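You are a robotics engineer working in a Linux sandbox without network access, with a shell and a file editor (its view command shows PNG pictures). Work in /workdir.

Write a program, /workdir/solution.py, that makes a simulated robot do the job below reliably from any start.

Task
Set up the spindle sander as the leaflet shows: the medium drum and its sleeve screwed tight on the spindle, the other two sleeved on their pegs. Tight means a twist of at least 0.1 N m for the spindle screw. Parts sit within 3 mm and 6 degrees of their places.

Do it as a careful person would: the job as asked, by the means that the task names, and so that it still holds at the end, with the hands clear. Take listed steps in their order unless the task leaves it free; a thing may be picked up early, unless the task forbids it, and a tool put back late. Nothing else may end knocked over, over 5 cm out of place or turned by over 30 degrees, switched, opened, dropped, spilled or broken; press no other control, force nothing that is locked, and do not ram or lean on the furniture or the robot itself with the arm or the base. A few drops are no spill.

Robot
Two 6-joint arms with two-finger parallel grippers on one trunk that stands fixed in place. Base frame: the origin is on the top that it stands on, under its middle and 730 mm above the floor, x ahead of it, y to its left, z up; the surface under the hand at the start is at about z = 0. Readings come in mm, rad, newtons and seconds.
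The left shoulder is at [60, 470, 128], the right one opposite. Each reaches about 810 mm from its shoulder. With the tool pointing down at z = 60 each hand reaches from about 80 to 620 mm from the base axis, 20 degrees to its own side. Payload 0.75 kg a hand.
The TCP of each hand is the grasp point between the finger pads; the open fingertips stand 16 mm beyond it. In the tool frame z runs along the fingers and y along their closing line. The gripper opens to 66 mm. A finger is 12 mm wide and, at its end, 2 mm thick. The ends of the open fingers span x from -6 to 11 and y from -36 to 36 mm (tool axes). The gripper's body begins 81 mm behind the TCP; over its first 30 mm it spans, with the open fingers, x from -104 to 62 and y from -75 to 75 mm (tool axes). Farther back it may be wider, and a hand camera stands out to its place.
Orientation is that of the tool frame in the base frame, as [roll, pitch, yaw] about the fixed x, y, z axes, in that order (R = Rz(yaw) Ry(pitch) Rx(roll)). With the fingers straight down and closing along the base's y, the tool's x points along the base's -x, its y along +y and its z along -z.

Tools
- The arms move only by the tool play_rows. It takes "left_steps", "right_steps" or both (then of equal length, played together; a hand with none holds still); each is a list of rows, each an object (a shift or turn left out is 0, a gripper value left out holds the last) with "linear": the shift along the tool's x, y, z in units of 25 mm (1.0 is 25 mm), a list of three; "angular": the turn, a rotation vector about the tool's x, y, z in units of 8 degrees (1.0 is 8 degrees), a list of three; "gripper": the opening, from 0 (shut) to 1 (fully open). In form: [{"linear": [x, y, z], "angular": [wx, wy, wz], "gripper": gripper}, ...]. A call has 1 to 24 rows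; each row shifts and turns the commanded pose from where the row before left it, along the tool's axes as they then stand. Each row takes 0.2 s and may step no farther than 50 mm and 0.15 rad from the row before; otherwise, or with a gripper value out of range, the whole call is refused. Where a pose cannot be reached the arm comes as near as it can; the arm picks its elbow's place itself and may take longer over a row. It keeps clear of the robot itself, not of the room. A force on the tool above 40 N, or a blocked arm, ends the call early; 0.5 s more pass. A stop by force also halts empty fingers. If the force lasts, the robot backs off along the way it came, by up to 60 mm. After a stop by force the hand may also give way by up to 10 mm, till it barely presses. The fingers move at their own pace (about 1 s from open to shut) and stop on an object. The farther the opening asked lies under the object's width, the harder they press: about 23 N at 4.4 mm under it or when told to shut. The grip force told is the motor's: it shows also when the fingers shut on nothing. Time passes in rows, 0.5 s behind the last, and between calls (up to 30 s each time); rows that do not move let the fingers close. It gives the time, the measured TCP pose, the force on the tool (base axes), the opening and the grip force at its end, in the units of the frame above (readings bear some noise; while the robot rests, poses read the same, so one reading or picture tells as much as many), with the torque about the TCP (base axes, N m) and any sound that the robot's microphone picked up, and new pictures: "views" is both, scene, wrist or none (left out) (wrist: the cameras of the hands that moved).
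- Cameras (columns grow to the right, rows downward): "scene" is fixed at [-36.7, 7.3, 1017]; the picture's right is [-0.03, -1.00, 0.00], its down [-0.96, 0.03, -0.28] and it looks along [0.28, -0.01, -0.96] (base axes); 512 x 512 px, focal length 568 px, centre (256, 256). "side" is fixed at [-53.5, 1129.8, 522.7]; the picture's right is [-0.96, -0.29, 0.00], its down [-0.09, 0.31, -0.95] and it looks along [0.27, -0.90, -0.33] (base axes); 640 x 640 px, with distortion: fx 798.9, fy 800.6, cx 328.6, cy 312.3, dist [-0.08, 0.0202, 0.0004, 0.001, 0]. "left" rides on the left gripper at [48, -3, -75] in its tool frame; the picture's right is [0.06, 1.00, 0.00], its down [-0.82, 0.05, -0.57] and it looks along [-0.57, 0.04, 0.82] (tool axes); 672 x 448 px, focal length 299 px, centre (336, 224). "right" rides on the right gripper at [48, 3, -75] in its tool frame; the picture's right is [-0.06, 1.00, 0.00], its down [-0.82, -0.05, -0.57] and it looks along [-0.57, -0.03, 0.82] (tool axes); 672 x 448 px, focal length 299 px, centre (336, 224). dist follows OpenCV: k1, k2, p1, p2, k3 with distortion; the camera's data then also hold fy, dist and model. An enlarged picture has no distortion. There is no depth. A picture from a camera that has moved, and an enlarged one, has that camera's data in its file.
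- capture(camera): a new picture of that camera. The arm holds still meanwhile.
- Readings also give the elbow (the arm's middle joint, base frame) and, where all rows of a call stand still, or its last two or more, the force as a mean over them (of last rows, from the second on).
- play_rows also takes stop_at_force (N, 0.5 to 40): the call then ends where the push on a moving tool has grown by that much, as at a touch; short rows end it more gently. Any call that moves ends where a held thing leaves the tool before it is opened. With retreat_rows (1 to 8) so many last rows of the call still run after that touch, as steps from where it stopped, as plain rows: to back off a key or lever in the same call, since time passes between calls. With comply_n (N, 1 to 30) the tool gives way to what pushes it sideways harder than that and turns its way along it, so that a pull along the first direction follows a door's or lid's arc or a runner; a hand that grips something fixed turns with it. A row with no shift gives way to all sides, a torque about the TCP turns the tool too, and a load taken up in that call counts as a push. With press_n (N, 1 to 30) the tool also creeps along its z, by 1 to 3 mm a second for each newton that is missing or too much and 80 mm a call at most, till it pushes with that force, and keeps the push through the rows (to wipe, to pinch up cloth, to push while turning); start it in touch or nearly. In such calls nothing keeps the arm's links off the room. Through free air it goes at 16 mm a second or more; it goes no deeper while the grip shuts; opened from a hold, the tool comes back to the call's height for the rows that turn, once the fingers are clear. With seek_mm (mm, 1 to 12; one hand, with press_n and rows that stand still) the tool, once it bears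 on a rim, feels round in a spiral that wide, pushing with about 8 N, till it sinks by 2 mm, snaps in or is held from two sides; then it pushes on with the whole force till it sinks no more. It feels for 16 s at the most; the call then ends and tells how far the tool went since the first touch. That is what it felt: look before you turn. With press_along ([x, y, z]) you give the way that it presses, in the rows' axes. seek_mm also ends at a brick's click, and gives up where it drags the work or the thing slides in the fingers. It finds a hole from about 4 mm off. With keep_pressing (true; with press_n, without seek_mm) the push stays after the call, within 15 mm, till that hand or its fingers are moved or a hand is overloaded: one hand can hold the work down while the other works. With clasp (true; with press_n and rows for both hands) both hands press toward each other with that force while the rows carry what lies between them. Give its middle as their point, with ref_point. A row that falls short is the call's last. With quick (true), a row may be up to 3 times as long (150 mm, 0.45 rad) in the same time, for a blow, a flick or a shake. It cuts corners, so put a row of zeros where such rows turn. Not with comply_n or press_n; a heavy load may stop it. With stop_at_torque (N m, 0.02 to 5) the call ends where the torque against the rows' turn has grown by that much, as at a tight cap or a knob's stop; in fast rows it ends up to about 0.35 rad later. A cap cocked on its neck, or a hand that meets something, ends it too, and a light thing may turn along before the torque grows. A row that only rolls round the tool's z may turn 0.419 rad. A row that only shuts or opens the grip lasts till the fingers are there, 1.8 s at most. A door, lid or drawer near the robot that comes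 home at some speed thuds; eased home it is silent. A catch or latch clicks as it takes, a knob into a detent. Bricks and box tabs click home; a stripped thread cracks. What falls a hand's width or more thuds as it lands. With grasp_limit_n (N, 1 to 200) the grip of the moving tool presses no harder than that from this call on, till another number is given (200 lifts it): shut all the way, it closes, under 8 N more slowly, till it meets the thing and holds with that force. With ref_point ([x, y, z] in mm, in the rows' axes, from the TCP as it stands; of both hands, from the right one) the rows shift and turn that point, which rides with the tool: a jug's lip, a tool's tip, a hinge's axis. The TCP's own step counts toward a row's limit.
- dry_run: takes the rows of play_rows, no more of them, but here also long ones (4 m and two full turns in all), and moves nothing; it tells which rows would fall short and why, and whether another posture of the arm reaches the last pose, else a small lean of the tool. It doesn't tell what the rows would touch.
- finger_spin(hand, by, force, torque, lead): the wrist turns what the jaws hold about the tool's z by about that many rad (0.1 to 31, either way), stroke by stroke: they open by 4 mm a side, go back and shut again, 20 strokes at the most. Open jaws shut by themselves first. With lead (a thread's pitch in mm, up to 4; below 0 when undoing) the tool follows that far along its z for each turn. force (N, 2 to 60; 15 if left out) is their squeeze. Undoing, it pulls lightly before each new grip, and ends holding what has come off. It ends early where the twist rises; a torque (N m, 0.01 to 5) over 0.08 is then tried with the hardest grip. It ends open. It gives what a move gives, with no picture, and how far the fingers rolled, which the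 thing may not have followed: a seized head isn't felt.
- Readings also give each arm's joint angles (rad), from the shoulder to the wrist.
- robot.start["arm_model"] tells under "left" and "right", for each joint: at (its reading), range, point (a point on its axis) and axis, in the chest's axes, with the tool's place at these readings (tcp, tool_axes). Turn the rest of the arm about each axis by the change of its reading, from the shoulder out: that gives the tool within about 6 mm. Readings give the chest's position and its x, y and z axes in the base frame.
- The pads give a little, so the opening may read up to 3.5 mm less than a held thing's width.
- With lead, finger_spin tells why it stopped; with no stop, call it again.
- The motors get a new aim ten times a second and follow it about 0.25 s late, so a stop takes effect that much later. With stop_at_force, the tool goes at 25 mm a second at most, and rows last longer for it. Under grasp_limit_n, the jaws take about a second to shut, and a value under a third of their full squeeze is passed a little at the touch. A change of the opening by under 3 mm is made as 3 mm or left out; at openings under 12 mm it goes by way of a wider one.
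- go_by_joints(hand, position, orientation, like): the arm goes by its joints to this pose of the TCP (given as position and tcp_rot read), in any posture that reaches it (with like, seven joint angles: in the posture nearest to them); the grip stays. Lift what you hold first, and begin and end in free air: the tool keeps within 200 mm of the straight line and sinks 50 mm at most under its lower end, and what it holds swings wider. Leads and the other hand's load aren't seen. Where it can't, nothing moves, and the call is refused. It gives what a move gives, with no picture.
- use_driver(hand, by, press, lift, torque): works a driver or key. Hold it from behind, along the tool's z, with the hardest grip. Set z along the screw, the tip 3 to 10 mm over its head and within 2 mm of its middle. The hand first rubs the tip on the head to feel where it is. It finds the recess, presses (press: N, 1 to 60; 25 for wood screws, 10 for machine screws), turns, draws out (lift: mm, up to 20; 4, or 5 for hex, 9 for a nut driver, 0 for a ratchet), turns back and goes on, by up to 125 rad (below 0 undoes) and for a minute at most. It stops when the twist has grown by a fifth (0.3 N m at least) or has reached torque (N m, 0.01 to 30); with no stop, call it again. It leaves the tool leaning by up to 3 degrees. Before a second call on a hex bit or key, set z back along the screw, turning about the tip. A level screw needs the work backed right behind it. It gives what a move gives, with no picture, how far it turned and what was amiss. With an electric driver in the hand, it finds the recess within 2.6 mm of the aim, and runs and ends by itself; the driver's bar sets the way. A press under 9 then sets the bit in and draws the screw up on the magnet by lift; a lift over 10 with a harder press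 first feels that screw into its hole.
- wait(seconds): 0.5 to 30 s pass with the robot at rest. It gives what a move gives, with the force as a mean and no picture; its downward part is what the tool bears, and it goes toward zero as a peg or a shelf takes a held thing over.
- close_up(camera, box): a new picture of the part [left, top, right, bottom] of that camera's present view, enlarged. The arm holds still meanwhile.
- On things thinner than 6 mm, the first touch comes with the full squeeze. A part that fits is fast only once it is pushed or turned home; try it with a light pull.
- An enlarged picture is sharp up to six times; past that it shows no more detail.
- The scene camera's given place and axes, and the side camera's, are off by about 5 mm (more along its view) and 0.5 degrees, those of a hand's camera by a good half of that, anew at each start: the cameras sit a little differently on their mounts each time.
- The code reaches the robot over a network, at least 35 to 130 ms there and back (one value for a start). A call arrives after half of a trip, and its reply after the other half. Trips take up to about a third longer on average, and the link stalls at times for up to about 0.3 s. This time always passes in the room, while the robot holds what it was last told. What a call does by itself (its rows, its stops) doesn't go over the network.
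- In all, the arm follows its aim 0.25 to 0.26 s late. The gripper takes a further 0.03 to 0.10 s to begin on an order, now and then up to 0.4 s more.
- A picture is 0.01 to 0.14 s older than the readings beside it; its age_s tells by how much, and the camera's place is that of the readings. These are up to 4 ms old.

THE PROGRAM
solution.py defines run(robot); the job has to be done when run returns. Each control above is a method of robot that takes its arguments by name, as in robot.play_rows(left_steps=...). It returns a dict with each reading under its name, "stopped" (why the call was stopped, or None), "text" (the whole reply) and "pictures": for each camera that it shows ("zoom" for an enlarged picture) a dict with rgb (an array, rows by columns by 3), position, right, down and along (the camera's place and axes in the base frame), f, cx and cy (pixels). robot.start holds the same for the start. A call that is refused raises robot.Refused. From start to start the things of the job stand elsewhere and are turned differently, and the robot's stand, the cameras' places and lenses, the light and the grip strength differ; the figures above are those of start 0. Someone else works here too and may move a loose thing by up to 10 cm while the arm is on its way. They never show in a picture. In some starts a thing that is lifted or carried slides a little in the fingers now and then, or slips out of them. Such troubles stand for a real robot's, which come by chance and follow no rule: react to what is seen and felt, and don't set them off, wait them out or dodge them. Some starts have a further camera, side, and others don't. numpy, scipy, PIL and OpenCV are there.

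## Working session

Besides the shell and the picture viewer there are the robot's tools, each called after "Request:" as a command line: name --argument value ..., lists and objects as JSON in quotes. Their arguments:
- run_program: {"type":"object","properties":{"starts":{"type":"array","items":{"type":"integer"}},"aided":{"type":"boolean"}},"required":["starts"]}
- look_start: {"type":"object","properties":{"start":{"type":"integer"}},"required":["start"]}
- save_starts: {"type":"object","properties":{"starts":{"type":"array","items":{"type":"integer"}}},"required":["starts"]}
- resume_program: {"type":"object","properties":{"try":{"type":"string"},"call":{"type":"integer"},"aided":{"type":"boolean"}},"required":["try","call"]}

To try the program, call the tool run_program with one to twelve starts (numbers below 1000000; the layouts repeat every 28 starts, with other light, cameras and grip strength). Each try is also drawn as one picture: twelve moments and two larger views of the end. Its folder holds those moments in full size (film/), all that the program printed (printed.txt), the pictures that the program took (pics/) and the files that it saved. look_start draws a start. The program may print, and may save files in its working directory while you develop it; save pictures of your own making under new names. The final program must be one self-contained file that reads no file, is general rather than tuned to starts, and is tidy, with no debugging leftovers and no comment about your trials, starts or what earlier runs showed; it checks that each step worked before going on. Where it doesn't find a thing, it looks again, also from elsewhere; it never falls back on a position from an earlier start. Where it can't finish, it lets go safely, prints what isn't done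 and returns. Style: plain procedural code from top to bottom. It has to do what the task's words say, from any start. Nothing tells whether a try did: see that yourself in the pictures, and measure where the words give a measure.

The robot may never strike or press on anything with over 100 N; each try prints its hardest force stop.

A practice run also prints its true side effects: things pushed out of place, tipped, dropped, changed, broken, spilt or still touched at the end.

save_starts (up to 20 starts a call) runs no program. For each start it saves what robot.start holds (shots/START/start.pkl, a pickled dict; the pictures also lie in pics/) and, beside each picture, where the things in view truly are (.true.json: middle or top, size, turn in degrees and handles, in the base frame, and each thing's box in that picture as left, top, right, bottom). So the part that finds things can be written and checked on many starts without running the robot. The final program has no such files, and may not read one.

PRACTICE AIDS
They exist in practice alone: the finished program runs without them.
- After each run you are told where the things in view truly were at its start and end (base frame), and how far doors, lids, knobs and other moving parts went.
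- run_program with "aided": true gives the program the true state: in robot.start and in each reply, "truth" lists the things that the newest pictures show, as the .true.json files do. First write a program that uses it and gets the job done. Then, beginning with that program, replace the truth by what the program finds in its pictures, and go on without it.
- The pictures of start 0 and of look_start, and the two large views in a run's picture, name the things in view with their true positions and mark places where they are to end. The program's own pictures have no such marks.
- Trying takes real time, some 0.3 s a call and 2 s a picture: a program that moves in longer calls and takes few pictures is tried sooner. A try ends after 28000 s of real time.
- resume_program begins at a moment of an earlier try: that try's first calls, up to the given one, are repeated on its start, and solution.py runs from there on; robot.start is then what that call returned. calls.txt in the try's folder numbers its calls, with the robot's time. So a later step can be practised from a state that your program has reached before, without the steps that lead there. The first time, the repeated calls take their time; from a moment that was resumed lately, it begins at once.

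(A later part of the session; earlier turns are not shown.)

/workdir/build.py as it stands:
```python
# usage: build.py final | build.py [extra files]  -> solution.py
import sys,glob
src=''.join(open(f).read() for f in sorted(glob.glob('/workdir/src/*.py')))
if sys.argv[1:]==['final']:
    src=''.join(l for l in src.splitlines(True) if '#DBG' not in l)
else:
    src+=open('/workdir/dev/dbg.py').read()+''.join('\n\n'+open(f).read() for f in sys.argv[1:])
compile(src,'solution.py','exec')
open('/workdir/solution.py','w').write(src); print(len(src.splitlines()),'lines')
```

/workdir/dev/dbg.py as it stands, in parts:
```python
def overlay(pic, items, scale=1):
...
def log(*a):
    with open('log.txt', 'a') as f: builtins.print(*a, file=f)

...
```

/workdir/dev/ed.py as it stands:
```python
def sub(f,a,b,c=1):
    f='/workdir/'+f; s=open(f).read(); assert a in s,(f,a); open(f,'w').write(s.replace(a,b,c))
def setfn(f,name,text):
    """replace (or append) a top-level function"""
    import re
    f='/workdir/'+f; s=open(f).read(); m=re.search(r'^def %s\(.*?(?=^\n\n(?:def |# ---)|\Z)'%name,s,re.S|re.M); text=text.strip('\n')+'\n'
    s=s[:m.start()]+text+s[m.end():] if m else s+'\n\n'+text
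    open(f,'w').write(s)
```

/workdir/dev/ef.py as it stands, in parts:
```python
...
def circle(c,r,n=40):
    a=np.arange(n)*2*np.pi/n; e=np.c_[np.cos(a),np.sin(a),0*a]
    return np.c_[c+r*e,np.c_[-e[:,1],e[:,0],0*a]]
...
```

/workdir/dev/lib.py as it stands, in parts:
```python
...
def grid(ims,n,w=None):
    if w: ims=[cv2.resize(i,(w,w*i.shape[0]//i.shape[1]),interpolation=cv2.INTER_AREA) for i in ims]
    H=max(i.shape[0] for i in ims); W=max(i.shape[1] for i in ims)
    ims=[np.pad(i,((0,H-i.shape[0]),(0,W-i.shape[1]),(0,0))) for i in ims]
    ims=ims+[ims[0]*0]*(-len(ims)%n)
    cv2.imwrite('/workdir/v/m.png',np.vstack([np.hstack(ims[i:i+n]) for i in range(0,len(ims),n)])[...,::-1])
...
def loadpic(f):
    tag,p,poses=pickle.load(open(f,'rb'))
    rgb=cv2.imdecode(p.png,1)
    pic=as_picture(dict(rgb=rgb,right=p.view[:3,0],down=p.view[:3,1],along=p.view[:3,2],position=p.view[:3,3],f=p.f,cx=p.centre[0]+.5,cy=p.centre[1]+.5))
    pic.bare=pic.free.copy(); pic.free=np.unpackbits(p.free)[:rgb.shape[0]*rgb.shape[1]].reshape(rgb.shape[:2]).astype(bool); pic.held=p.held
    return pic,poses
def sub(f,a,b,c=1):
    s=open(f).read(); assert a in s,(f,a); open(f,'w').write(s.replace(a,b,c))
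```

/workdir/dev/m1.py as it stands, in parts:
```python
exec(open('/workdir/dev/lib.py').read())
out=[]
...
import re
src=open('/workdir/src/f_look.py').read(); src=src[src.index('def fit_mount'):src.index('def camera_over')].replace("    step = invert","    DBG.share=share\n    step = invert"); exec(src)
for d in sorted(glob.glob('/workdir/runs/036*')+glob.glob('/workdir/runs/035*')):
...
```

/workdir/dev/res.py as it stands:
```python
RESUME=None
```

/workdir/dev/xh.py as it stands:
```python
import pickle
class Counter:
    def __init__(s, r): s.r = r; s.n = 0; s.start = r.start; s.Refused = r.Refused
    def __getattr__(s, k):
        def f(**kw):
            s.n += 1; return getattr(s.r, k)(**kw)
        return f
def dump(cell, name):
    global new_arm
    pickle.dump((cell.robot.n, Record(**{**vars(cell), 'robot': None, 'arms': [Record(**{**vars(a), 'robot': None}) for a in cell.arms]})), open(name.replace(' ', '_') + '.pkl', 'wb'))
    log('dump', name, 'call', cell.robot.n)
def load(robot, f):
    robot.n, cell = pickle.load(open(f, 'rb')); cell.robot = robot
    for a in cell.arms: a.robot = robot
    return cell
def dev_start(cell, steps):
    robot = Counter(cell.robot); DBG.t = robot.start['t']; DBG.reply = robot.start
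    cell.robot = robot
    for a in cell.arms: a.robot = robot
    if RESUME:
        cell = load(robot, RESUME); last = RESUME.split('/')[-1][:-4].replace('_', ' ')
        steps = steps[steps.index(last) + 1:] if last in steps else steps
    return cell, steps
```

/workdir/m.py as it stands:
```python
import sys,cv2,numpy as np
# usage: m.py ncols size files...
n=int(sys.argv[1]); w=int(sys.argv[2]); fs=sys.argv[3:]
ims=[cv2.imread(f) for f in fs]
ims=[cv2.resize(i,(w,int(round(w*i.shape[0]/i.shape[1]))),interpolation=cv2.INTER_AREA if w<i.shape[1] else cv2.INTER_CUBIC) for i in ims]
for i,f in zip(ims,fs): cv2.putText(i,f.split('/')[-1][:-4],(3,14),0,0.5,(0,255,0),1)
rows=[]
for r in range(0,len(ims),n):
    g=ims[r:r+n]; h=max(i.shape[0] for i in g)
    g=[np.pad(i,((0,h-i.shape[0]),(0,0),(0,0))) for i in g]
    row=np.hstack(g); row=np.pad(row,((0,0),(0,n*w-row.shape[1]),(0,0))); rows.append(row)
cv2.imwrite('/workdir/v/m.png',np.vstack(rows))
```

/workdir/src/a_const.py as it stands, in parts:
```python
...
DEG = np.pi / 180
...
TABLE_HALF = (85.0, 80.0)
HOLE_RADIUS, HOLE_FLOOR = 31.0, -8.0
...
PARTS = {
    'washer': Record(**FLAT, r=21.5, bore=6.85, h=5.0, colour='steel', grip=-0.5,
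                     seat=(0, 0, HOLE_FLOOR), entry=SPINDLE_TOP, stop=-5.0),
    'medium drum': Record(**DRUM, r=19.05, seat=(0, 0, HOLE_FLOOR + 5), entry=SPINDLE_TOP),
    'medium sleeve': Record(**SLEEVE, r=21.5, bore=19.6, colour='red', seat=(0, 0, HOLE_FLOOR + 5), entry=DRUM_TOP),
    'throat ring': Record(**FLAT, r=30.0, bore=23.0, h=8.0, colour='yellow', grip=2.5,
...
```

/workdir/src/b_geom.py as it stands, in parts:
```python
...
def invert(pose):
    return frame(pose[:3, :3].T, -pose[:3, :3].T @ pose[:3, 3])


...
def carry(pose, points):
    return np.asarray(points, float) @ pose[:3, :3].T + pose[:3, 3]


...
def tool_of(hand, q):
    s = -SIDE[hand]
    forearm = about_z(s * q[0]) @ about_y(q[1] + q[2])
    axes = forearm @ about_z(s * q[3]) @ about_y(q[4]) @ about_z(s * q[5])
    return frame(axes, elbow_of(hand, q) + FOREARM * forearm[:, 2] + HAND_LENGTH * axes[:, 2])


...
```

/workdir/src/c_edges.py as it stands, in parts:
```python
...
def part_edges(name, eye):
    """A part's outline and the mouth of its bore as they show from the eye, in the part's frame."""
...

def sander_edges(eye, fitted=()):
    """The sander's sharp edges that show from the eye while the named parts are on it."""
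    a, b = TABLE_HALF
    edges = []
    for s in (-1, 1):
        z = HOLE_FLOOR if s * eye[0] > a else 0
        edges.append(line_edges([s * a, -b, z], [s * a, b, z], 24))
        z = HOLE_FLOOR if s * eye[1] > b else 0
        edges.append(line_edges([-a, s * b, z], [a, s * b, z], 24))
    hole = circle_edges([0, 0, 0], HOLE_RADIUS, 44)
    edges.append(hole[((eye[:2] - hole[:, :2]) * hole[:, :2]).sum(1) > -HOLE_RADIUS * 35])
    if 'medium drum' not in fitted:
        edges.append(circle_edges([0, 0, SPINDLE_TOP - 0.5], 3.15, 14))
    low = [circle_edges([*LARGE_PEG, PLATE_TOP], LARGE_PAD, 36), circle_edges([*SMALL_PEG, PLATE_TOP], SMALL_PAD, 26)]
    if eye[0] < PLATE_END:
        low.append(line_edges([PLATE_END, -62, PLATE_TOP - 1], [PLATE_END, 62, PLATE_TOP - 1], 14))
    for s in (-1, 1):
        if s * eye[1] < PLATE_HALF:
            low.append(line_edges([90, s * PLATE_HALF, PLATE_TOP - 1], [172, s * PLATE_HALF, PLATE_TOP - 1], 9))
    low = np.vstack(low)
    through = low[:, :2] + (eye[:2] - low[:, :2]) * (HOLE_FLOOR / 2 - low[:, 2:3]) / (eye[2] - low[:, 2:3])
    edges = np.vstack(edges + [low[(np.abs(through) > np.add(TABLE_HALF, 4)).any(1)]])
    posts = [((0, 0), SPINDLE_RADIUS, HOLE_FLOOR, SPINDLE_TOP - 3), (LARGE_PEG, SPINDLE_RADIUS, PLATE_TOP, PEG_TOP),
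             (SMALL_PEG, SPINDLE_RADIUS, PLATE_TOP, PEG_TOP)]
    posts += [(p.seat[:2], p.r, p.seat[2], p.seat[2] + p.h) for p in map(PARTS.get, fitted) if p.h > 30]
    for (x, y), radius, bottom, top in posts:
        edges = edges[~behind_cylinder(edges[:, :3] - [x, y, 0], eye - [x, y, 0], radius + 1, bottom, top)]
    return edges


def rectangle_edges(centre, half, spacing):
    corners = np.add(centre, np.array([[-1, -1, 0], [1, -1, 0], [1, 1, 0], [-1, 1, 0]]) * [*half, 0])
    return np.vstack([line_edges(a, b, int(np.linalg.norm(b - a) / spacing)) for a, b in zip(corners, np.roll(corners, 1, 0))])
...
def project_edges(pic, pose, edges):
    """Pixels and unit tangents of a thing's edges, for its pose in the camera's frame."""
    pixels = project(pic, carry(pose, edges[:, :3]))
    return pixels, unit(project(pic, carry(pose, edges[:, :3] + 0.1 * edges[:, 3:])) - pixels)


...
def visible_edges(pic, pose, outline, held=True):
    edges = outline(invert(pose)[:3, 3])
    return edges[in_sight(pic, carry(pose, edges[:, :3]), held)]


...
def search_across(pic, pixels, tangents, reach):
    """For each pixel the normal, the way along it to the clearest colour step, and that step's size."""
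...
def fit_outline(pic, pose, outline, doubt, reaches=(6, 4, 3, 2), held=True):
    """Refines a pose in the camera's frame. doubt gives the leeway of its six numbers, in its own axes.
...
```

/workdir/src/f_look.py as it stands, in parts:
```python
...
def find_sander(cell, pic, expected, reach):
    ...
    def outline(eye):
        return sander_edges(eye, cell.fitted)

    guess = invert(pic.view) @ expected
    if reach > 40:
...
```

View /workdir/v/m.png

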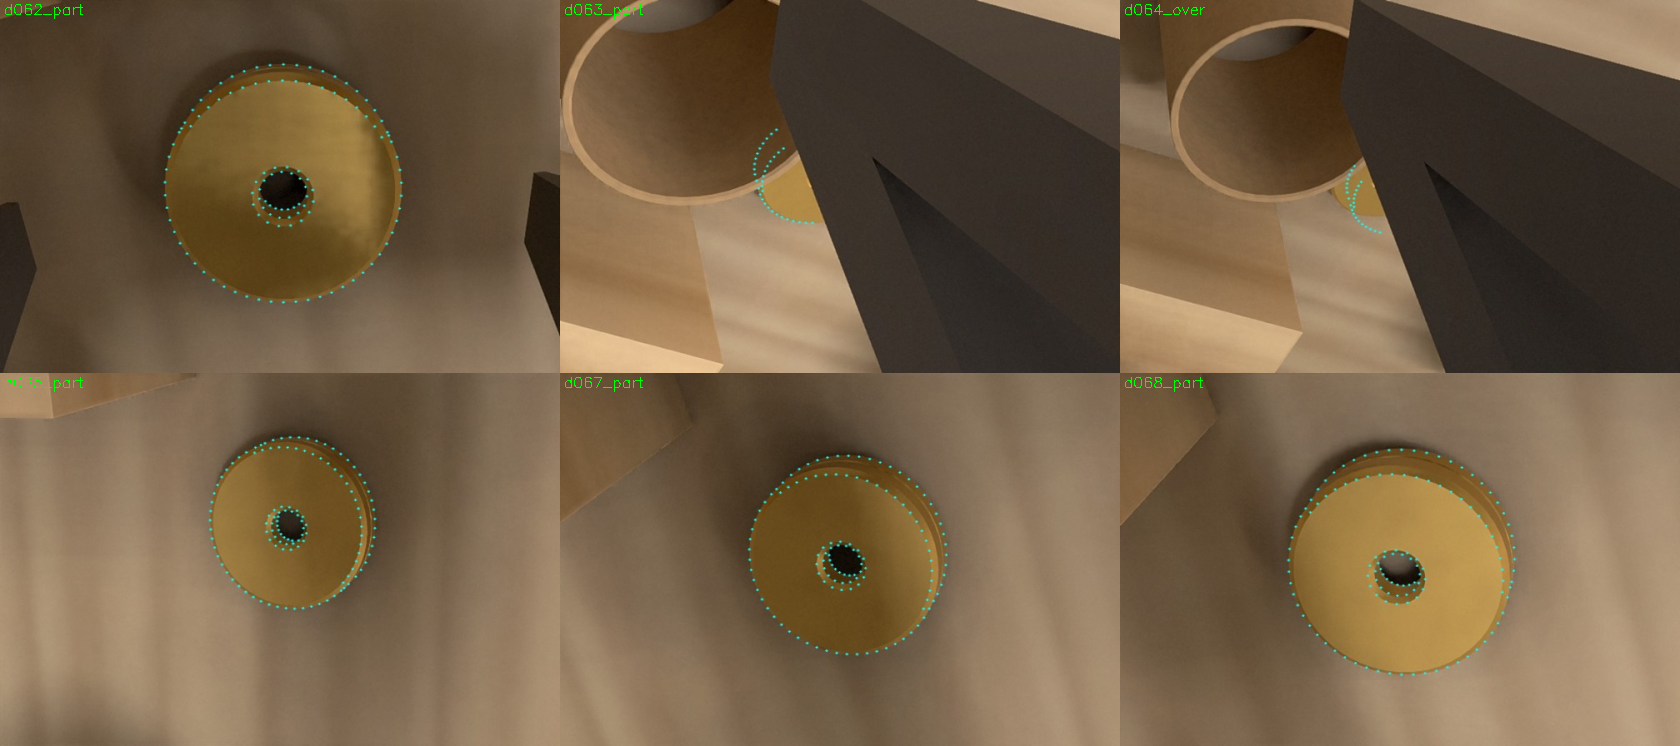

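```bash
cd /workdir && grep dump runs/036_start92/log.txt | tail -1; cat > dev/xt.py <<'E'
_tr=take_readings
def take_readings(arm, reply):
    _tr(arm, reply)
    if hasattr(arm,'aim'):
        with open('texts.txt','a') as f: builtins.print(reply['t'], arm.hand, 'lag', (arm.aim-arm.q)/DEG, 'aim', arm.aim, tool_of(arm.hand,arm.aim)[:3,3], reply[arm.hand+'_position'], reply.get('text','')[:260].replace('\n',' | '), file=f)
    if reply['t']>TMAX: raise SystemExit
E
echo "RESUME='/workdir/runs/036_start92/throat_ring.pkl'; TMAX=425" > dev/res.py; python3 build.py dev/res.py dev/xh.py dev/xt.py
```

```text
dump throat ring call 210
2131 lines
```

Request:
resume_program --try "036_start92" --call 210

```text
start 92: the program crashed; ended at 328 s after 0 calls; force stops 0; side effects: none; picture: runs/037_start92/film.png
truly, at the start (base frame, mm): spindle sander middle [343.0, -47.0, 82.0], turned -89.0 degrees; bottom washer middle [414.0, 146.0, 23.0], turned -89.0 degrees; medium rubber drum middle [315.0, 231.0, 47.0], turned 139.0 degrees; medium sanding sleeve middle [498.0, 34.0, 47.0], turned -132.0 degrees; small rubber drum middle [301.0, -339.0, 47.0], turned 46.0 degrees; small sanding sleeve middle [175.0, -201.0, 15.0], turned 91.0 degrees; large rubber drum middle [467.0, -218.0, 47.0], turned 177.0 degrees; large sanding sleeve middle [386.0, -371.0, 47.0], turned -161.0 degrees; throat ring middle [408.0, 231.0, 26.0], turned -89.0 degrees; clamp disc middle [440.0, -299.0, 17.0], turned -172.0 degrees; spindle screw middle [534.0, -38.0, 16.0], turned 4.0 degrees; spindle sander board middle [383.0, -44.0, 12.0], turned -89.0 degrees; electric cross screwdriver middle [487.0, -382.0, 171.0], turned -89.0 degrees; way bar (green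 end pushed in: it drives in; red: o middle [482.0, -382.0, 120.0], slid to 5.0 (shut -5.0, open 5.0); electric cross screwdriver shaft middle [488.0, -382.0, 67.0], turned to -0.0 degrees (shut 0.0, open 360.0); tool block middle [488.0, -383.0, 47.0], turned -89.0 degrees
truly, at the end (base frame, mm): spindle sander middle [343.0, -47.0, 82.0], turned -89.0 degrees; bottom washer middle [342.0, 1.0, 77.0], turned -66.0 degrees; medium rubber drum middle [342.0, 1.0, 114.0], turned -136.0 degrees; medium sanding sleeve middle [342.0, 1.0, 114.0], turned -130.0 degrees; small rubber drum middle [301.0, -339.0, 47.0], turned 46.0 degrees; small sanding sleeve middle [175.0, -201.0, 15.0], turned 91.0 degrees; large rubber drum middle [467.0, -218.0, 47.0], turned 177.0 degrees; large sanding sleeve middle [386.0, -371.0, 47.0], turned -161.0 degrees; throat ring middle [342.0, 1.0, 78.0], turned -134.0 degrees; clamp disc middle [440.0, -299.0, 17.0], turned -172.0 degrees; spindle screw middle [534.0, -38.0, 16.0], turned 4.0 degrees; spindle sander board middle [383.0, -44.0, 12.0], turned -89.0 degrees; electric cross screwdriver middle [487.0, -381.0, 171.0], turned -89.0 degrees; spindle sander leaflet middle [676.0, -26.0, 133.0], turned -89.0 degrees; way bar (green end pushed in: it drives in; red: o middle [482.0, -382.0, 120.0], slid to 5.0 (shut -5.0, open 5.0); electric cross screwdriver shaft middle [488.0, -382.0, 67.0], turned to -0.2 degrees (shut 0.0, open 360.0)
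truly, parts that move: way bar (green end pushed in: it drives in; red: o slides from -5 (shut) to 5 (open) mm: 5 at the start, 5 to 5 on the way, 5 at the end; electric cross screwdriver shaft turns from 0 (shut) to 360 (open) degrees: -0 at the start, -0.4 to -0 on the way, -0.2 at the end
Traceback (most recent call last):
  File "solution.py", line 2047, in run
    cell = new_cell(robot)
  File "solution.py", line 1962, in new_cell
    return Record(robot=robot, arms=[new_arm(robot, hand) for hand in HANDS], mapped=False,
                                     ~~~~~~~^^^^^^^^^^^^^
  File "solution.py", line 536, in new_arm
    arm = Record(robot=robot, hand=hand, camera=as_picture(robot.start['pictures'][hand]), mount=nominal_mount(hand),
                                                           ~~~~~~~~~~~~~~~~~~~~~~~^^^^^^
KeyError: 'left'
```

```bash
cd /workdir && cat >> dev/xh.py <<'E'
if RESUME:
    def new_cell(robot): return Record(robot=robot, arms=[])
E
python3 build.py dev/res.py dev/xh.py dev/xt.py
```

```text
2133 lines
```

Request:
resume_program --try "036_start92" --call 210

```text
start 92: the program ran to its end; ended at 425 s after 60 calls; force stops 0; side effects: none; picture: runs/038_start92/film.png
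truly, at the start (base frame, mm): spindle sander middle [343.0, -47.0, 82.0], turned -89.0 degrees; bottom washer middle [414.0, 146.0, 23.0], turned -89.0 degrees; medium rubber drum middle [315.0, 231.0, 47.0], turned 139.0 degrees; medium sanding sleeve middle [498.0, 34.0, 47.0], turned -132.0 degrees; small rubber drum middle [301.0, -339.0, 47.0], turned 46.0 degrees; small sanding sleeve middle [175.0, -201.0, 15.0], turned 91.0 degrees; large rubber drum middle [467.0, -218.0, 47.0], turned 177.0 degrees; large sanding sleeve middle [386.0, -371.0, 47.0], turned -161.0 degrees; throat ring middle [408.0, 231.0, 26.0], turned -89.0 degrees; clamp disc middle [440.0, -299.0, 17.0], turned -172.0 degrees; spindle screw middle [534.0, -38.0, 16.0], turned 4.0 degrees; spindle sander board middle [383.0, -44.0, 12.0], turned -89.0 degrees; electric cross screwdriver middle [487.0, -382.0, 171.0], turned -89.0 degrees; way bar (green end pushed in: it drives in; red: o middle [482.0, -382.0, 120.0], slid to 5.0 (shut -5.0, open 5.0); electric cross screwdriver shaft middle [488.0, -382.0, 67.0], turned to -0.0 degrees (shut 0.0, open 360.0); tool block middle [488.0, -383.0, 47.0], turned -89.0 degrees
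truly, at the end (base frame, mm): spindle sander middle [343.0, -47.0, 82.0], turned -89.0 degrees; bottom washer middle [342.0, 1.0, 77.0], turned -66.0 degrees; medium rubber drum middle [342.0, 1.0, 114.0], turned -136.0 degrees; medium sanding sleeve middle [342.0, 1.0, 114.0], turned -130.0 degrees; small rubber drum middle [301.0, -338.0, 47.0], turned 46.0 degrees; small sanding sleeve middle [175.0, -201.0, 15.0], turned 91.0 degrees; large rubber drum middle [467.0, -218.0, 47.0], turned 177.0 degrees; large sanding sleeve middle [386.0, -371.0, 47.0], turned -161.0 degrees; throat ring middle [342.0, 1.0, 78.0], turned -134.0 degrees; clamp disc middle [342.0, 1.0, 154.0], turned 16.0 degrees; spindle screw middle [534.0, -38.0, 16.0], turned 4.0 degrees; spindle sander leaflet middle [676.0, -26.0, 133.0], turned -89.0 degrees; spindle sander board middle [383.0, -44.0, 12.0], turned -89.0 degrees; electric cross screwdriver middle [487.0, -381.0, 171.0], turned -89.0 degrees; way bar (green end pushed in: it drives in; red: o middle [482.0, -382.0, 120.0], slid to 5.0 (shut -5.0, open 5.0); tool block middle [488.0, -382.0, 47.0], turned -89.0 degrees
truly, parts that move: way bar (green end pushed in: it drives in; red: o slides from -5 (shut) to 5 (open) mm: 5 at the start, 5 to 5 on the way, 5 at the end; electric cross screwdriver shaft turns from 0 (shut) to 360 (open) degrees: -0 at the start, -0.3 to -0 on the way, -0.3 at the end
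```

```bash
cd /workdir && awk '$2>356 && $2<392' runs/036_start92/calls.txt | tr '\n' ';'; grep -n -A12 'STOP 361' runs/036_start92/log.txt | cut -c1-100 | grep travel; grep -E '^35[5-9]|^36[0-3]' runs/038_start92/texts.txt | cut -c1-330
```

```text
225 356.5 s play_rows;226 357.2 s play_rows;227 358.6 s play_rows;228 361.7 s play_rows;229 363.3 s play_rows;230 365.7 s play_rows;231 370.6 s play_rows;232 370.6 s close_up;233 370.7 s close_up;234 370.8 s close_up;235 370.9 s close_up;236 370.9 s close_up;237 371.0 s close_up;238 371.1 s close_up;239 371.2 s close_up;240 371.3 s close_up;241 371.4 s close_up;242 371.4 s close_up;243 371.5 s close_up;244 371.6 s close_up;245 371.7 s close_up;246 381.3 s play_rows;247 384.6 s play_rows;248 384.7 s close_up;249 386.8 s close_up;250 387.0 s close_up;251 391.4 s play_rows;214-travel right 1 0 4.6 [32. 68.]
218-travel right 4 4 -11.9 [68. 25.]
223-travel right 4 4 -11.9 [25. 68.]
356.0 right lag [-0.06  0.37  0.41 -0.61 -0.04  0.59] aim [ 0.51  0.48  1.6  -0.18  1.26 -0.72] [ 439.04 -295.67   26.58] [439.8, -292.0, 30.7] t: 356.0 | left_position: [224.7, 471.4, 311.5] | left_tcp_rot: [-3.122, -0.03, 3.094] | left_wrist_force: [1.7, -0.5, 1.2] | left_torque: [0.0, -0.06, 0.03] | left_grip_width: 66.0 | le
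356.8 right lag [-0.06  0.36  0.24 -0.62  0.03  0.63] aim [ 0.51  0.48  1.6  -0.18  1.25 -0.72] [ 439.03 -295.68   25.52] [439.6, -292.3, 29.5] t: 356.8 | left_position: [224.7, 471.4, 311.5] | left_tcp_rot: [-3.122, -0.03, 3.094] | left_wrist_force: [0.5, -0.2, 0.4] | left_torque: [0.01, 0.0, 0.03] | left_grip_width: 66.0 | lef
358.1 right lag [-0.06  0.36  0.07 -0.56  0.21  0.34] aim [ 0.51  0.48  1.6  -0.18  1.25 -0.72] [ 439.03 -295.68   25.52] [439.0, -292.5, 28.6] t: 358.1 | left_position: [224.6, 471.5, 311.5] | left_tcp_rot: [-3.122, -0.03, 3.094] | left_wrist_force: [1.2, -0.2, 0.2] | left_mean force: [0.88, -0.61, 0.74] | left_torque: [0.01, -
361.1 right lag [-0.05 -0.87 -0.84 -0.36  0.42 -0.23] aim [ 0.51  0.36  1.44 -0.17  1.53 -0.78] [ 440.01 -294.74  125.46] [436.7, -294.8, 114.8] t: 361.1 | left_position: [224.5, 471.5, 311.4] | left_tcp_rot: [-3.122, -0.03, 3.094] | left_wrist_force: [1.1, -0.3, 0.8] | left_torque: [0.0, -0.03, -0.02] | left_grip_width: 66.0 | 
```

```bash
cd /workdir && cat > dev/x20.py <<'E'
def run(robot):
    def say(tag, r): builtins.print(tag, r['t'], r['right_position'], r['right_tcp_rot'], r['right_joint angles'], r['right_grip_width'], r.get('stopped'), [l for l in r['text'].split('\n') if not l.startswith(('left_','right_','t:','chest'))])
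    say('start', robot.start)
    say('zero', robot.play_rows(right_steps=[{}]*3))
    say('up', robot.play_rows(right_steps=[{'linear':[0,0,-0.5]}]*3))
    r=robot.start
    say('gbj', robot.go_by_joints(hand='right',position=r['right_position'],orientation=r['right_tcp_rot'],like=r['right_joint angles']))
E
echo "RESUME=None" > dev/res.py; python3 build.py dev/x20.py
```

```text
2104 lines
```

Request:
resume_program --try "036_start92" --call 231

```text
start 92: the program ran to its end; ended at 374 s after 3 calls; force stops 0; side effects: none; picture: runs/039_start92/film.png
truly, at the start (base frame, mm): spindle sander middle [343.0, -47.0, 82.0], turned -89.0 degrees; bottom washer middle [414.0, 146.0, 23.0], turned -89.0 degrees; medium rubber drum middle [315.0, 231.0, 47.0], turned 139.0 degrees; medium sanding sleeve middle [498.0, 34.0, 47.0], turned -132.0 degrees; small rubber drum middle [301.0, -339.0, 47.0], turned 46.0 degrees; small sanding sleeve middle [175.0, -201.0, 15.0], turned 91.0 degrees; large rubber drum middle [467.0, -218.0, 47.0], turned 177.0 degrees; large sanding sleeve middle [386.0, -371.0, 47.0], turned -161.0 degrees; throat ring middle [408.0, 231.0, 26.0], turned -89.0 degrees; clamp disc middle [440.0, -299.0, 17.0], turned -172.0 degrees; spindle screw middle [534.0, -38.0, 16.0], turned 4.0 degrees; spindle sander board middle [383.0, -44.0, 12.0], turned -89.0 degrees; electric cross screwdriver middle [487.0, -382.0, 171.0], turned -89.0 degrees; way bar (green end pushed in: it drives in; red: o middle [482.0, -382.0, 120.0], slid to 5.0 (shut -5.0, open 5.0); electric cross screwdriver shaft middle [488.0, -382.0, 67.0], turned to -0.0 degrees (shut 0.0, open 360.0); tool block middle [488.0, -383.0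, 47.0], turned -89.0 degrees
truly, at the end (base frame, mm): spindle sander middle [343.0, -47.0, 82.0], turned -89.0 degrees; bottom washer middle [342.0, 1.0, 77.0], turned -66.0 degrees; medium rubber drum middle [342.0, 1.0, 114.0], turned -136.0 degrees; medium sanding sleeve middle [342.0, 1.0, 114.0], turned -130.0 degrees; small rubber drum middle [301.0, -339.0, 47.0], turned 46.0 degrees; small sanding sleeve middle [175.0, -201.0, 15.0], turned 91.0 degrees; large rubber drum middle [467.0, -218.0, 47.0], turned 177.0 degrees; large sanding sleeve middle [386.0, -371.0, 47.0], turned -161.0 degrees; throat ring middle [342.0, 1.0, 78.0], turned -134.0 degrees; clamp disc middle [434.0, -301.0, 17.0], turned -173.0 degrees; spindle screw middle [534.0, -38.0, 16.0], turned 4.0 degrees; electric cross screwdriver middle [487.0, -381.0, 171.0], turned -89.0 degrees; way bar (green end pushed in: it drives in; red: o middle [482.0, -382.0, 120.0], slid to 5.0 (shut -5.0, open 5.0); electric cross screwdriver shaft middle [488.0, -382.0, 67.0], turned to -0.2 degrees (shut 0.0, open 360.0); tool block middle [488.0, -383.0, 47.0], turned -89.0 degrees
truly, parts that move: way bar (green end pushed in: it drives in; red: o slides from -5 (shut) to 5 (open) mm: 5 at the start, 5 to 5 on the way, 5 at the end; electric cross screwdriver shaft turns from 0 (shut) to 360 (open) degrees: -0 at the start, -0.2 to -0 on the way, -0.2 at the end
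start 370.2 [230.4, -465.4, 330.6] [3.096, 0.009, 3.136] [-0.024, -0.557, 0.0, 1.731, 0.049, 1.96, -0.002] 66.0 None ["right joints allow a turn about the tool's z of: [2.967, -2.967]"]
zero 371.4 [230.3, -465.4, 330.3] [3.096, 0.009, 3.135] [-0.026, -0.557, 0.0, 1.733, 0.049, 1.96, -0.002] 66.0 None ["right joints allow a turn about the tool's z of: [2.967, -2.967]"]
up 372.6 [226.8, -467.7, 365.0] [3.098, 0.002, 3.128] [-0.038, -0.513, 0.0, 1.576, 0.049, 2.079, -0.002] 66.0 None ["right joints allow a turn about the tool's z of: [2.967, -2.967]"]
gbj 373.6 [231.9, -466.4, 329.6] [3.096, 0.002, 3.129] [-0.031, -0.55, 0.0, 1.73, 0.049, 1.962, -0.002] 66.0 None []
```

```bash
cd /workdir && for d in runs/036*; do echo -n "${d: -2}: $(grep -c '^travel' $d/log.txt) "; grep '^travel' $d/log.txt | awk '$5<0 || $3+$4>3 {printf "%s %s%s %s %s%s%s| ", substr($2,1,1),$3,$4,$5,$6,$7,$8}'; echo; done | cut -c1-400; grep -h STOP runs/036*/log.txt | cut -c1-120; ./lg runs/036_start87 | grep -B14 -A3 'STOP.*force' | grep -v '^ sander' | cut -c1-130
```

```text
86: 50 r 04 5.6 [31.76.]| 
87: 64 r 04 2.0 [34.8.]| r 04 6.7 [13.79.]| r 44 -0.7 [68.5.]| r 44 -12.3 [-5.7.]| 
89: 48 r 44 -2.3 [10.9.]| 
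90: 45 
91: 51 r 44 -14.3 [3.9.]| r 44 -5.8 [1.39.]| r 44 -5.4 [1.11.]| r 04 6.7 [6.76.]| r 44 -1.7 [1.65.]| r 44 -11.4 [35.1.]| 
92: 41 r 44 -11.9 [68.25.]| r 44 -11.9 [25.68.]| r 44 -0.8 [68.6.]| r 44 -0.8 [6.11.]| r 44 -0.8 [11.3.]| r 44 -1.8 [3.24.]| r 44 -4.6 [7.68.]| 
93: 49 
94: 35 
STOP 787.6 right stopped in row 12 (right hand): the held thing left the tool; the commanded pose is now the measured on
STOP 1067.8 right stopped in row 13 (right hand): the force on the tool changed by as much as was asked; the commanded p
STOP 1070.4 right stopped in row 10 (right hand): the force on the tool passed its limit at 42 N (the readings are from 
STOP 674.6 right stopped in row 16 (right hand): the held thing left the tool; the commanded pose is now the measured on
STOP 361.7 right stopped in row 12 (right hand): the held thing left the tool; the commanded pose is now the measured on
STOP 179.7 left stopped in row 5 (left hand): the held thing left the tool; the commanded pose is now the measured one
 hover [1.11 0.4 3.6] [-0.1 -0.16] [-0.5 -0.2 3.9]
 changed 0.91 2.8
 held small sleeve 201 0.82 [-0.31 -0.01 0.96] [-0.05 0.36 0.] y -0.63
 hover [-0.1 0.44 4.9] [0. -0.2] [-0.4 1.4 6.9]
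 sink -2.5 4.4 [-0.5 1.4 5.7]
 sink -0.7 3.8 [-1.4 0.5 6.3]
 sink 0.8 0.7 [-0.2 1. 5.2]
 changed 0.39 6.7
 held small sleeve 203 0.86 [-0.33 0.05 9.58] [0.22 0.21 -0.01] y -1.15
 entered [-4.66 2.34 -4.41] [1.4 0.07] [-0.2 1. 5.2]
STOP 1067.8 right stopped in row 13 (right hand): the force on the tool changed by as much as was asked; the commanded pose now li
STOP 1070.4 right stopped in row 10 (right hand): the force on the tool passed its limit at 42 N (the readings are from after the 
 down 37.9 [-4.29 -2.97 38.01] [2.69 1.4] [-0.1 0.3 -1.1]
 post small sleeve 207 0.33 [-0.35 1.31 2.95] [0.3 0.33 0.34 0.26 0.34] [-0.7 3. 4.8 10. 12.7]
```

```bash
cd /workdir && ./lg runs/036_start87 | sed -n '/===== small sleeve 0/,$p' | grep -v -E '^ sink|^ sander|^travel|^ pick miss|^ part|^ shifts' | cut -c1-130 | sed -n '1,12p;20,60p'; python3 m.py 3 560 runs/036_start87/d20{1,2,3,4,7}_*.jpg runs/036_start87/d206*.jpg
```

```text
===== small sleeve 0 943.3
plan small sleeve 2.7 right 0 943.3 
 at grasp [-0.47 1.83 -0.36] [0.3 0.6 0.8] 957.1
 width -0.7 5.8
 held small sleeve 175 0.81 [0. -0.05 -0.31] [0. 0.01 -0.] y -0.05
 hover [-0.01 1.28 2.98] [-0.07 -0.08] [0.2 -0.7 -0.5]
 hover [-0.49 1.65 6.53] [0.25 -0.03] [-0.2 0.9 1.1]
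 hover [0.19 -1.21 4.15] [-0.13 -0.04] [-0.3 -0.2 1.8]
 hover [0.26 -0. 3.95] [0.04 0.17] [-1.4 -0.4 1.]
 entered [0.11 0.02 -5.94] [-0.06 0.27] [-0.8 1.2 0.7]
 down 1.4 [-1.37 2.06 1.41] [0.18 -0.02] [-0.6 0.1 7.]
 post small sleeve 184 0.76 [-1.12 -1. 4.28] [0.59 0.75 0.76 0.35 0.25] [-0.4 3.2 4.3 7.7 11.8]
 hover [-0.55 0.79 4.69] [0.13 0.1] [0.1 1.8 6.6]
 hover [-0.26 -2.42 5.55] [0.14 0.02] [-0.9 2. 5.4]
 hover [-1.25 0.81 5.29] [-0. -0.07] [-0.3 1.3 6.8]
 hover [1.33 0.82 5.51] [0.21 0.18] [-0.5 0.5 6.9]
 hover [-0.25 -0.11 5.42] [-0.31 0.16] [-0.5 1.3 6.2]
 changed 0.54 3.9
 held small sleeve 198 0.84 [-0.76 0.46 10.9] [0.63 0.83 -0.03] y -0.64
 entered [-0.24 0.02 5.] [-0.87 0.12] [-0.3 1.7 9.3]
 hover [1.11 0.4 3.6] [-0.1 -0.16] [-0.5 -0.2 3.9]
 changed 0.91 2.8
 held small sleeve 201 0.82 [-0.31 -0.01 0.96] [-0.05 0.36 0.] y -0.63
 hover [-0.1 0.44 4.9] [0. -0.2] [-0.4 1.4 6.9]
 changed 0.39 6.7
 held small sleeve 203 0.86 [-0.33 0.05 9.58] [0.22 0.21 -0.01] y -1.15
 entered [-4.66 2.34 -4.41] [1.4 0.07] [-0.2 1. 5.2]
STOP 1067.8 right stopped in row 13 (right hand): the force on the tool changed by as much as was asked; the commanded pose now li
STOP 1070.4 right stopped in row 10 (right hand): the force on the tool passed its limit at 42 N (the readings are from after the 
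 down 37.9 [-4.29 -2.97 38.01] [2.69 1.4] [-0.1 0.3 -1.1]
 post small sleeve 207 0.33 [-0.35 1.31 2.95] [0.3 0.33 0.34 0.26 0.34] [-0.7 3. 4.8 10. 12.7]
 not on post False
===== small sleeve 2 1073.0
sander [0.91 0.91 0.55]
survey 1081.0 small sleeve [63. -47. 15. -0.]
plan small sleeve 13.9 right -45 1081.0 
 at grasp [-0.39 0.28 -0.22] [-1. 0.6 1.6] 1111.8
 width -1.1 7.7
 held small sleeve 211 0.89 [-7.34 -0.17 1.05] [-0.01 6.11 -0.] y -0.17
 changed 0.7 1.9
 held small sleeve 212 0.82 [-2.89 0.05 -1.11] [-0.05 2.81 0.] y -0.07
 hover [0.38 1.43 5.19] [0.17 -0.02] [-0.6 0.4 2.3]
 hover [-0.65 -1.15 5.59] [0.18 0.13] [-0.7 1. 1.7]
 hover [0.91 1.09 3.6] [-0.06 -0.13] [-0.8 0.1 1.3]
 hover [0.48 -1.18 3.82] [-0.18 0.07] [-0.1 0.8 1.1]
 hover [0.16 -0.93 5.22] [0.21 -0.06] [0.3 -0.1 2.]
 hover [-0.62 0.38 4.88] [-0.03 0.09] [0.1 0.5 2.6]
 changed 0.66 6.9
 held small sleeve 221 0.52 [-1.92 -0.17 0.77] [-0.22 0.15 0.] y -0.02
 entered [-2.58 4.08 -8.27] [0.79 -0.21] [-1. 2.1 1.9]
 down -0.4 [-0.63 2.93 -0.39] [0.07 0.01] [0.5 1.1 1.8]
 post small sleeve 224 0.83 [0.13 -1.01 1.21] [0.83 0.83 0.37 0.36 0.19] [1.2 1.3 4.6 8.4 12.6]
dump small sleeve call 757
```

View /workdir/v/m.png

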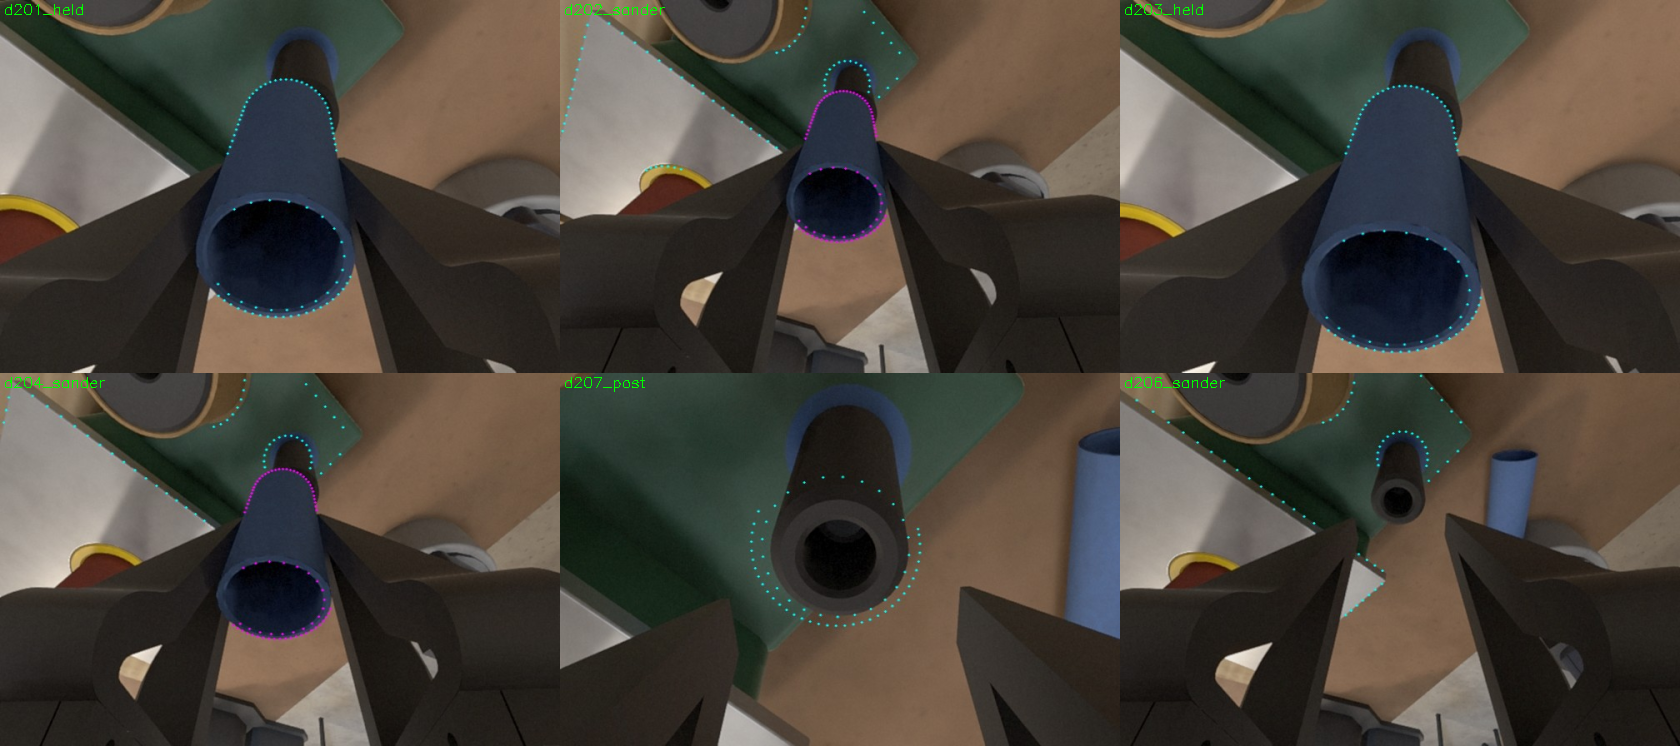

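```bash
cd /workdir && cat > /tmp/t.py <<'E'
import re,glob,numpy as np
np.set_printoptions(precision=1,suppress=True,linewidth=200)
for d in sorted(glob.glob('/workdir/runs/036*')):
    t=open(d+'/log.txt').read(); t=t[t.index('====='):]
    o=[]
    for blk in t.split('===== ')[1:]:
        n=blk.split('\n')[0].rsplit(' ',2)[0]
        s=[(float(m[1]),int(m[2])) for m in re.findall(r'  sander (\d+) (\S+) (\d+)',blk)]
        p=re.findall(r'  post .*? \d+ (\S+) \[(.*?)\]',blk)
        if s: o.append('%s %.2f/%d h%s'%(''.join(w[0] for w in n.split()),min(x[0] for x in s),min(x[1] for x in s),'%.1f'%float(p[-1][1].split()[2]) if p else ''))
    print(d[-2:],*o,sep=' | ')
E
python3 /tmp/t.py; ./lg runs/036_start87 | sed -n '/===== small sleeve 0/,/===== small sleeve 2/p' | grep '^ sander' | cut -c1-90
```

```text
86 | w 0.93/87 h-1.2 | md 0.93/50 h0.3 | ms 0.97/82 h0.6 | tr 0.97/77 h-0.5 | cd 0.94/89 h1.1 | s 1.00/56 h5.0 | ld 0.75/44 h1.7 | sd 0.81/64 h1.7 | ls 0.89/65 h2.4 | ss 0.79/37 h0.2 | ss 0.68/81 h2.7
87 | w 0.98/93 h1.1 | md 0.97/101 h-0.1 | ms 0.91/76 h0.7 | tr 0.94/78 h0.2 | cd 0.96/106 h1.4 | s 0.80/37 h5.4 | ld 0.80/82 h2.1 | sd 0.56/45 h0.9 | ls 0.80/71 h2.5 | ss 0.80/58 h4.3 | ss 0.55/28 h3.0 | ss 0.74/43 h1.2
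89 | w 0.95/102 h1.4 | md 0.98/80 h0.1 | ms 0.99/90 h0.7 | tr 0.98/97 h0.2 | cd 0.97/77 h0.9 | s 0.94/63 h5.0 | ld 0.84/81 h2.4 | sd 0.82/65 h2.8 | ls 0.68/51 h1.7 | ss 0.85/56 h2.6
90 | w 0.97/101 h1.2 | md 0.97/124 h0.7 | ms 0.96/114 h0.6 | tr 0.98/94 h0.2 | cd 0.98/91 h1.4 | s 0.93/66 h6.0
91 | w 0.97/88 h1.5 | md 1.00/92 h0.5 | ms 0.98/101 h0.5 | tr 0.96/90 h0.3 | cd 0.98/126 h1.2 | s 1.00/114 h6.3 | ld 0.87/68 h1.8 | sd 0.85/74 h2.8 | ls 0.73/58 h2.9 | ss 0.77/46 h1.3
92 | w 0.94/71 h0.9 | md 0.91/81 h0.2 | ms 0.90/75 h0.9 | tr 0.97/65 h0.2
93 | w 0.97/98 h1.2 | md 0.98/92 h0.3 | ms 0.99/89 h0.6 | tr 0.99/83 h-0.3 | cd 0.97/115 h1.8 | s 0.97/112 h6.3 | ld 0.77/83 h2.1 | sd 0.74/61 h2.2 | ls 0.70/57 h2.7 | ss 0.75/42 h0.7
94
 sander 176 0.84 62 [2.31 -0.95 -1.] [0.13 -0.06 -0.21]
 sander 177 0.82 61 [-0.21 0.74 0.47] [0.09 -0.1 -0.04]
 sander 178 0.81 61 [0.5 0.44 1.28] [0.06 -0.1 -0.04]
 sander 179 0.8 61 [-0.3 -0.22 -0.22] [0.06 -0.06 -0.05]
 sander 180 0.81 60 [0.53 -0.36 -1.08] [-0.02 0. 0.02]
 sander 181 0.8 60 [-0.64 0.28 0.66] [-0.01 -0.04 0.02]
 sander 182 0.83 60 [0.36 0.02 -0.14] [-0.02 0.02 -0.01]
 sander 183 0.84 58 [2.81 0. -0.23] [0.15 -0.09 -0.21]
 sander 189 0.61 52 [5.75 4.04 -1.76] [0.1 -0.11 -0.04]
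 sander 190 0.57 45 [-1.86 -0.7 0.6] [0.04 -0.03 -0.09]
 sander 191 0.6 48 [0.18 0.39 0.84] [0.01 -0.05 0.02]
 sander 192 0.57 45 [0.3 0.65 -0.86] [0.01 -0.02 -0.03]
 sander 193 0.64 51 [-0.36 -0.34 0.33] [0.01 -0.03 0.01]
 sander 194 0.65 52 [1.14 0.57 -0.22] [-0.01 -0.03 0.02]
 sander 195 0.62 50 [-0.25 -0.84 -0.54] [0.02 -0.03 0.01]
 sander 196 0.65 52 [-0.63 1.29 0.21] [-0. -0.01 -0.01]
 sander 197 0.58 46 [-0.27 -0.88 -0.33] [-0. -0.02 0.01]
 sander 199 0.58 39 [0.38 -0.21 0.47] [-0.02 0.05 -0.02]
 sander 200 0.57 39 [0.4 0.72 0.45] [-0. -0.01 0.01]
 sander 202 0.6 41 [0.42 0.36 -0.18] [-0.05 0.01 0.05]
 sander 204 0.55 28 [-1.05 -0.45 0.18] [0.01 -0.02 0.]
 sander 205 0.65 31 [-3.56 -4.38 4.94] [-1.63 0.28 0.02]
 sander 206 0.81 47 [1.79 -0.2 0.61] [-0.01 0.01 0.02]
```

```bash
cd /workdir && python3 - <<'E'
exec(open('/workdir/dev/ed.py').read())
sub('src/c_edges.py','''def sander_edges(eye, fitted=()):
    """The sander's sharp edges that show from the eye while the named parts are on it."""
''','''def past_table(edges, eye):
    """Those of the sander's edges that its table does not hide from the eye."""
    through = edges[:, :2] + (eye[:2] - edges[:, :2]) * (HOLE_FLOOR / 2 - edges[:, 2:3]) / (eye[2] - edges[:, 2:3])
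    return edges[(edges[:, 2] > HOLE_FLOOR / 2) | (np.abs(through) > np.add(TABLE_HALF, 4)).any(1)]


def sander_edges(eye, fitted=(), held=''):
    """The sander's sharp edges that show from the eye with the fitted parts on it, and a held sleeve's drum."""
''')
sub('src/c_edges.py','''    low = np.vstack(low)
    through = low[:, :2] + (eye[:2] - low[:, :2]) * (HOLE_FLOOR / 2 - low[:, 2:3]) / (eye[2] - low[:, 2:3])
    edges = np.vstack(edges + [low[(np.abs(through) > np.add(TABLE_HALF, 4)).any(1)]])
''','''    edges = np.vstack(edges + [past_table(np.vstack(low), eye)])
''')
sub('src/c_edges.py','''radius + 1, bottom, top)]
    return edges
''','''radius + 1, bottom, top)]
    if held.endswith('sleeve'):
        drum, seat = held.replace('sleeve', 'drum'), PARTS[held].seat
        edges = np.vstack([edges, past_table(part_edges(drum, eye - seat) + [*seat, 0, 0, 0], eye)])
    return edges
''')
sub('src/f_look.py',"return sander_edges(eye, cell.fitted)\n\n    guess","return sander_edges(eye, cell.fitted, pic.held[0] if pic.held else '')\n\n    guess")
E
cat > dev/p1.py <<'E'
exec(open('/workdir/dev/lib.py').read())
ims=[]
for a in sys.argv[1:]:
    r,n=a.split(':'); pic,poses=loadpic('/workdir/runs/036_start%s/d%s.pkl'%(r,n)); held=pic.held[0]; fitted=list(PARTS)[:list(PARTS).index(held)]
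    ol=lambda e: sander_edges(e,fitted,held)
    pose,share,c=fit_outline(pic,poses[0],ol,[5,5,5,.005,.005,.005])
    e=visible_edges(pic,pose,ol); px,t=project_edges(pic,pose,e); nn,off,size=search_across(pic,px,t,2)
    im=overlay(pic,[],1)
    for u,o,s in zip(px,off,size): cv2.circle(im,(int(u[0]*16),int(u[1]*16)),20,(0,255,255) if abs(o)<1 and s>5 else (255,0,0) if s>5 else (255,255,0),-1,cv2.LINE_AA,4)
    ims.append(im[:300,100:572]); print(a,held,share,c,carry(invert(poses[0])@pose,PARTS[held].seat)-PARTS[held].seat)
grid([cv2.resize(i,None,fx=1.6,fy=1.6) for i in ims],2)
E
for r in 89 93; do ./lg runs/036_start$r | sed -n '/===== large drum/,$p' | grep -E '^ sander|=====' | awk '/=====/{printf "\n%s %s: ",$2,$3;next}{printf "%s:%s ",$2,$3}'; done
```

```text
large drum: 99:0.92 100:0.89 101:0.89 102:0.91 103:0.84 
small drum: 
small drum: 114:0.82 115:0.86 116:0.86 117:0.88 118:0.91 
large sleeve: 
large sleeve: 126:0.68 127:0.68 128:0.8 130:0.82 131:0.79 
small sleeve: 137:0.86 138:0.86 139:0.86 140:0.86 141:0.85 142:0.85 
large drum: 118:0.92 120:0.92 121:0.92 122:0.91 123:0.91 124:0.93 125:0.77 
small drum: 
small drum: 135:0.74 136:0.79 137:0.81 138:0.81 139:0.82 140:0.8 
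large sleeve: 146:0.7 147:0.78 148:0.76 150:0.77 151:0.82 
small sleeve: 157:0.87 158:0.92 159:0.92 161:0.9 162:0.75 
```

```bash
cd /workdir && python3 dev/p1.py 89:127 89:140 93:148 93:137 87:180 87:196
```

```text
89:127 large sleeve 0.8351648351648352 76 [ 0.07  0.27 -0.64]
89:140 small sleeve 0.9065420560747663 97 [ 0.33 -0.08  0.42]
93:148 large sleeve 0.8020833333333334 77 [0.02 0.06 0.01]
93:137 small drum 0.825 66 [-0.02  0.01 -0.16]
87:180 small sleeve 0.8785046728971962 94 [ 0.03  0.39 -0.19]
87:196 small sleeve 0.5175438596491229 59 [-0.02  0.06 -0.07]
```

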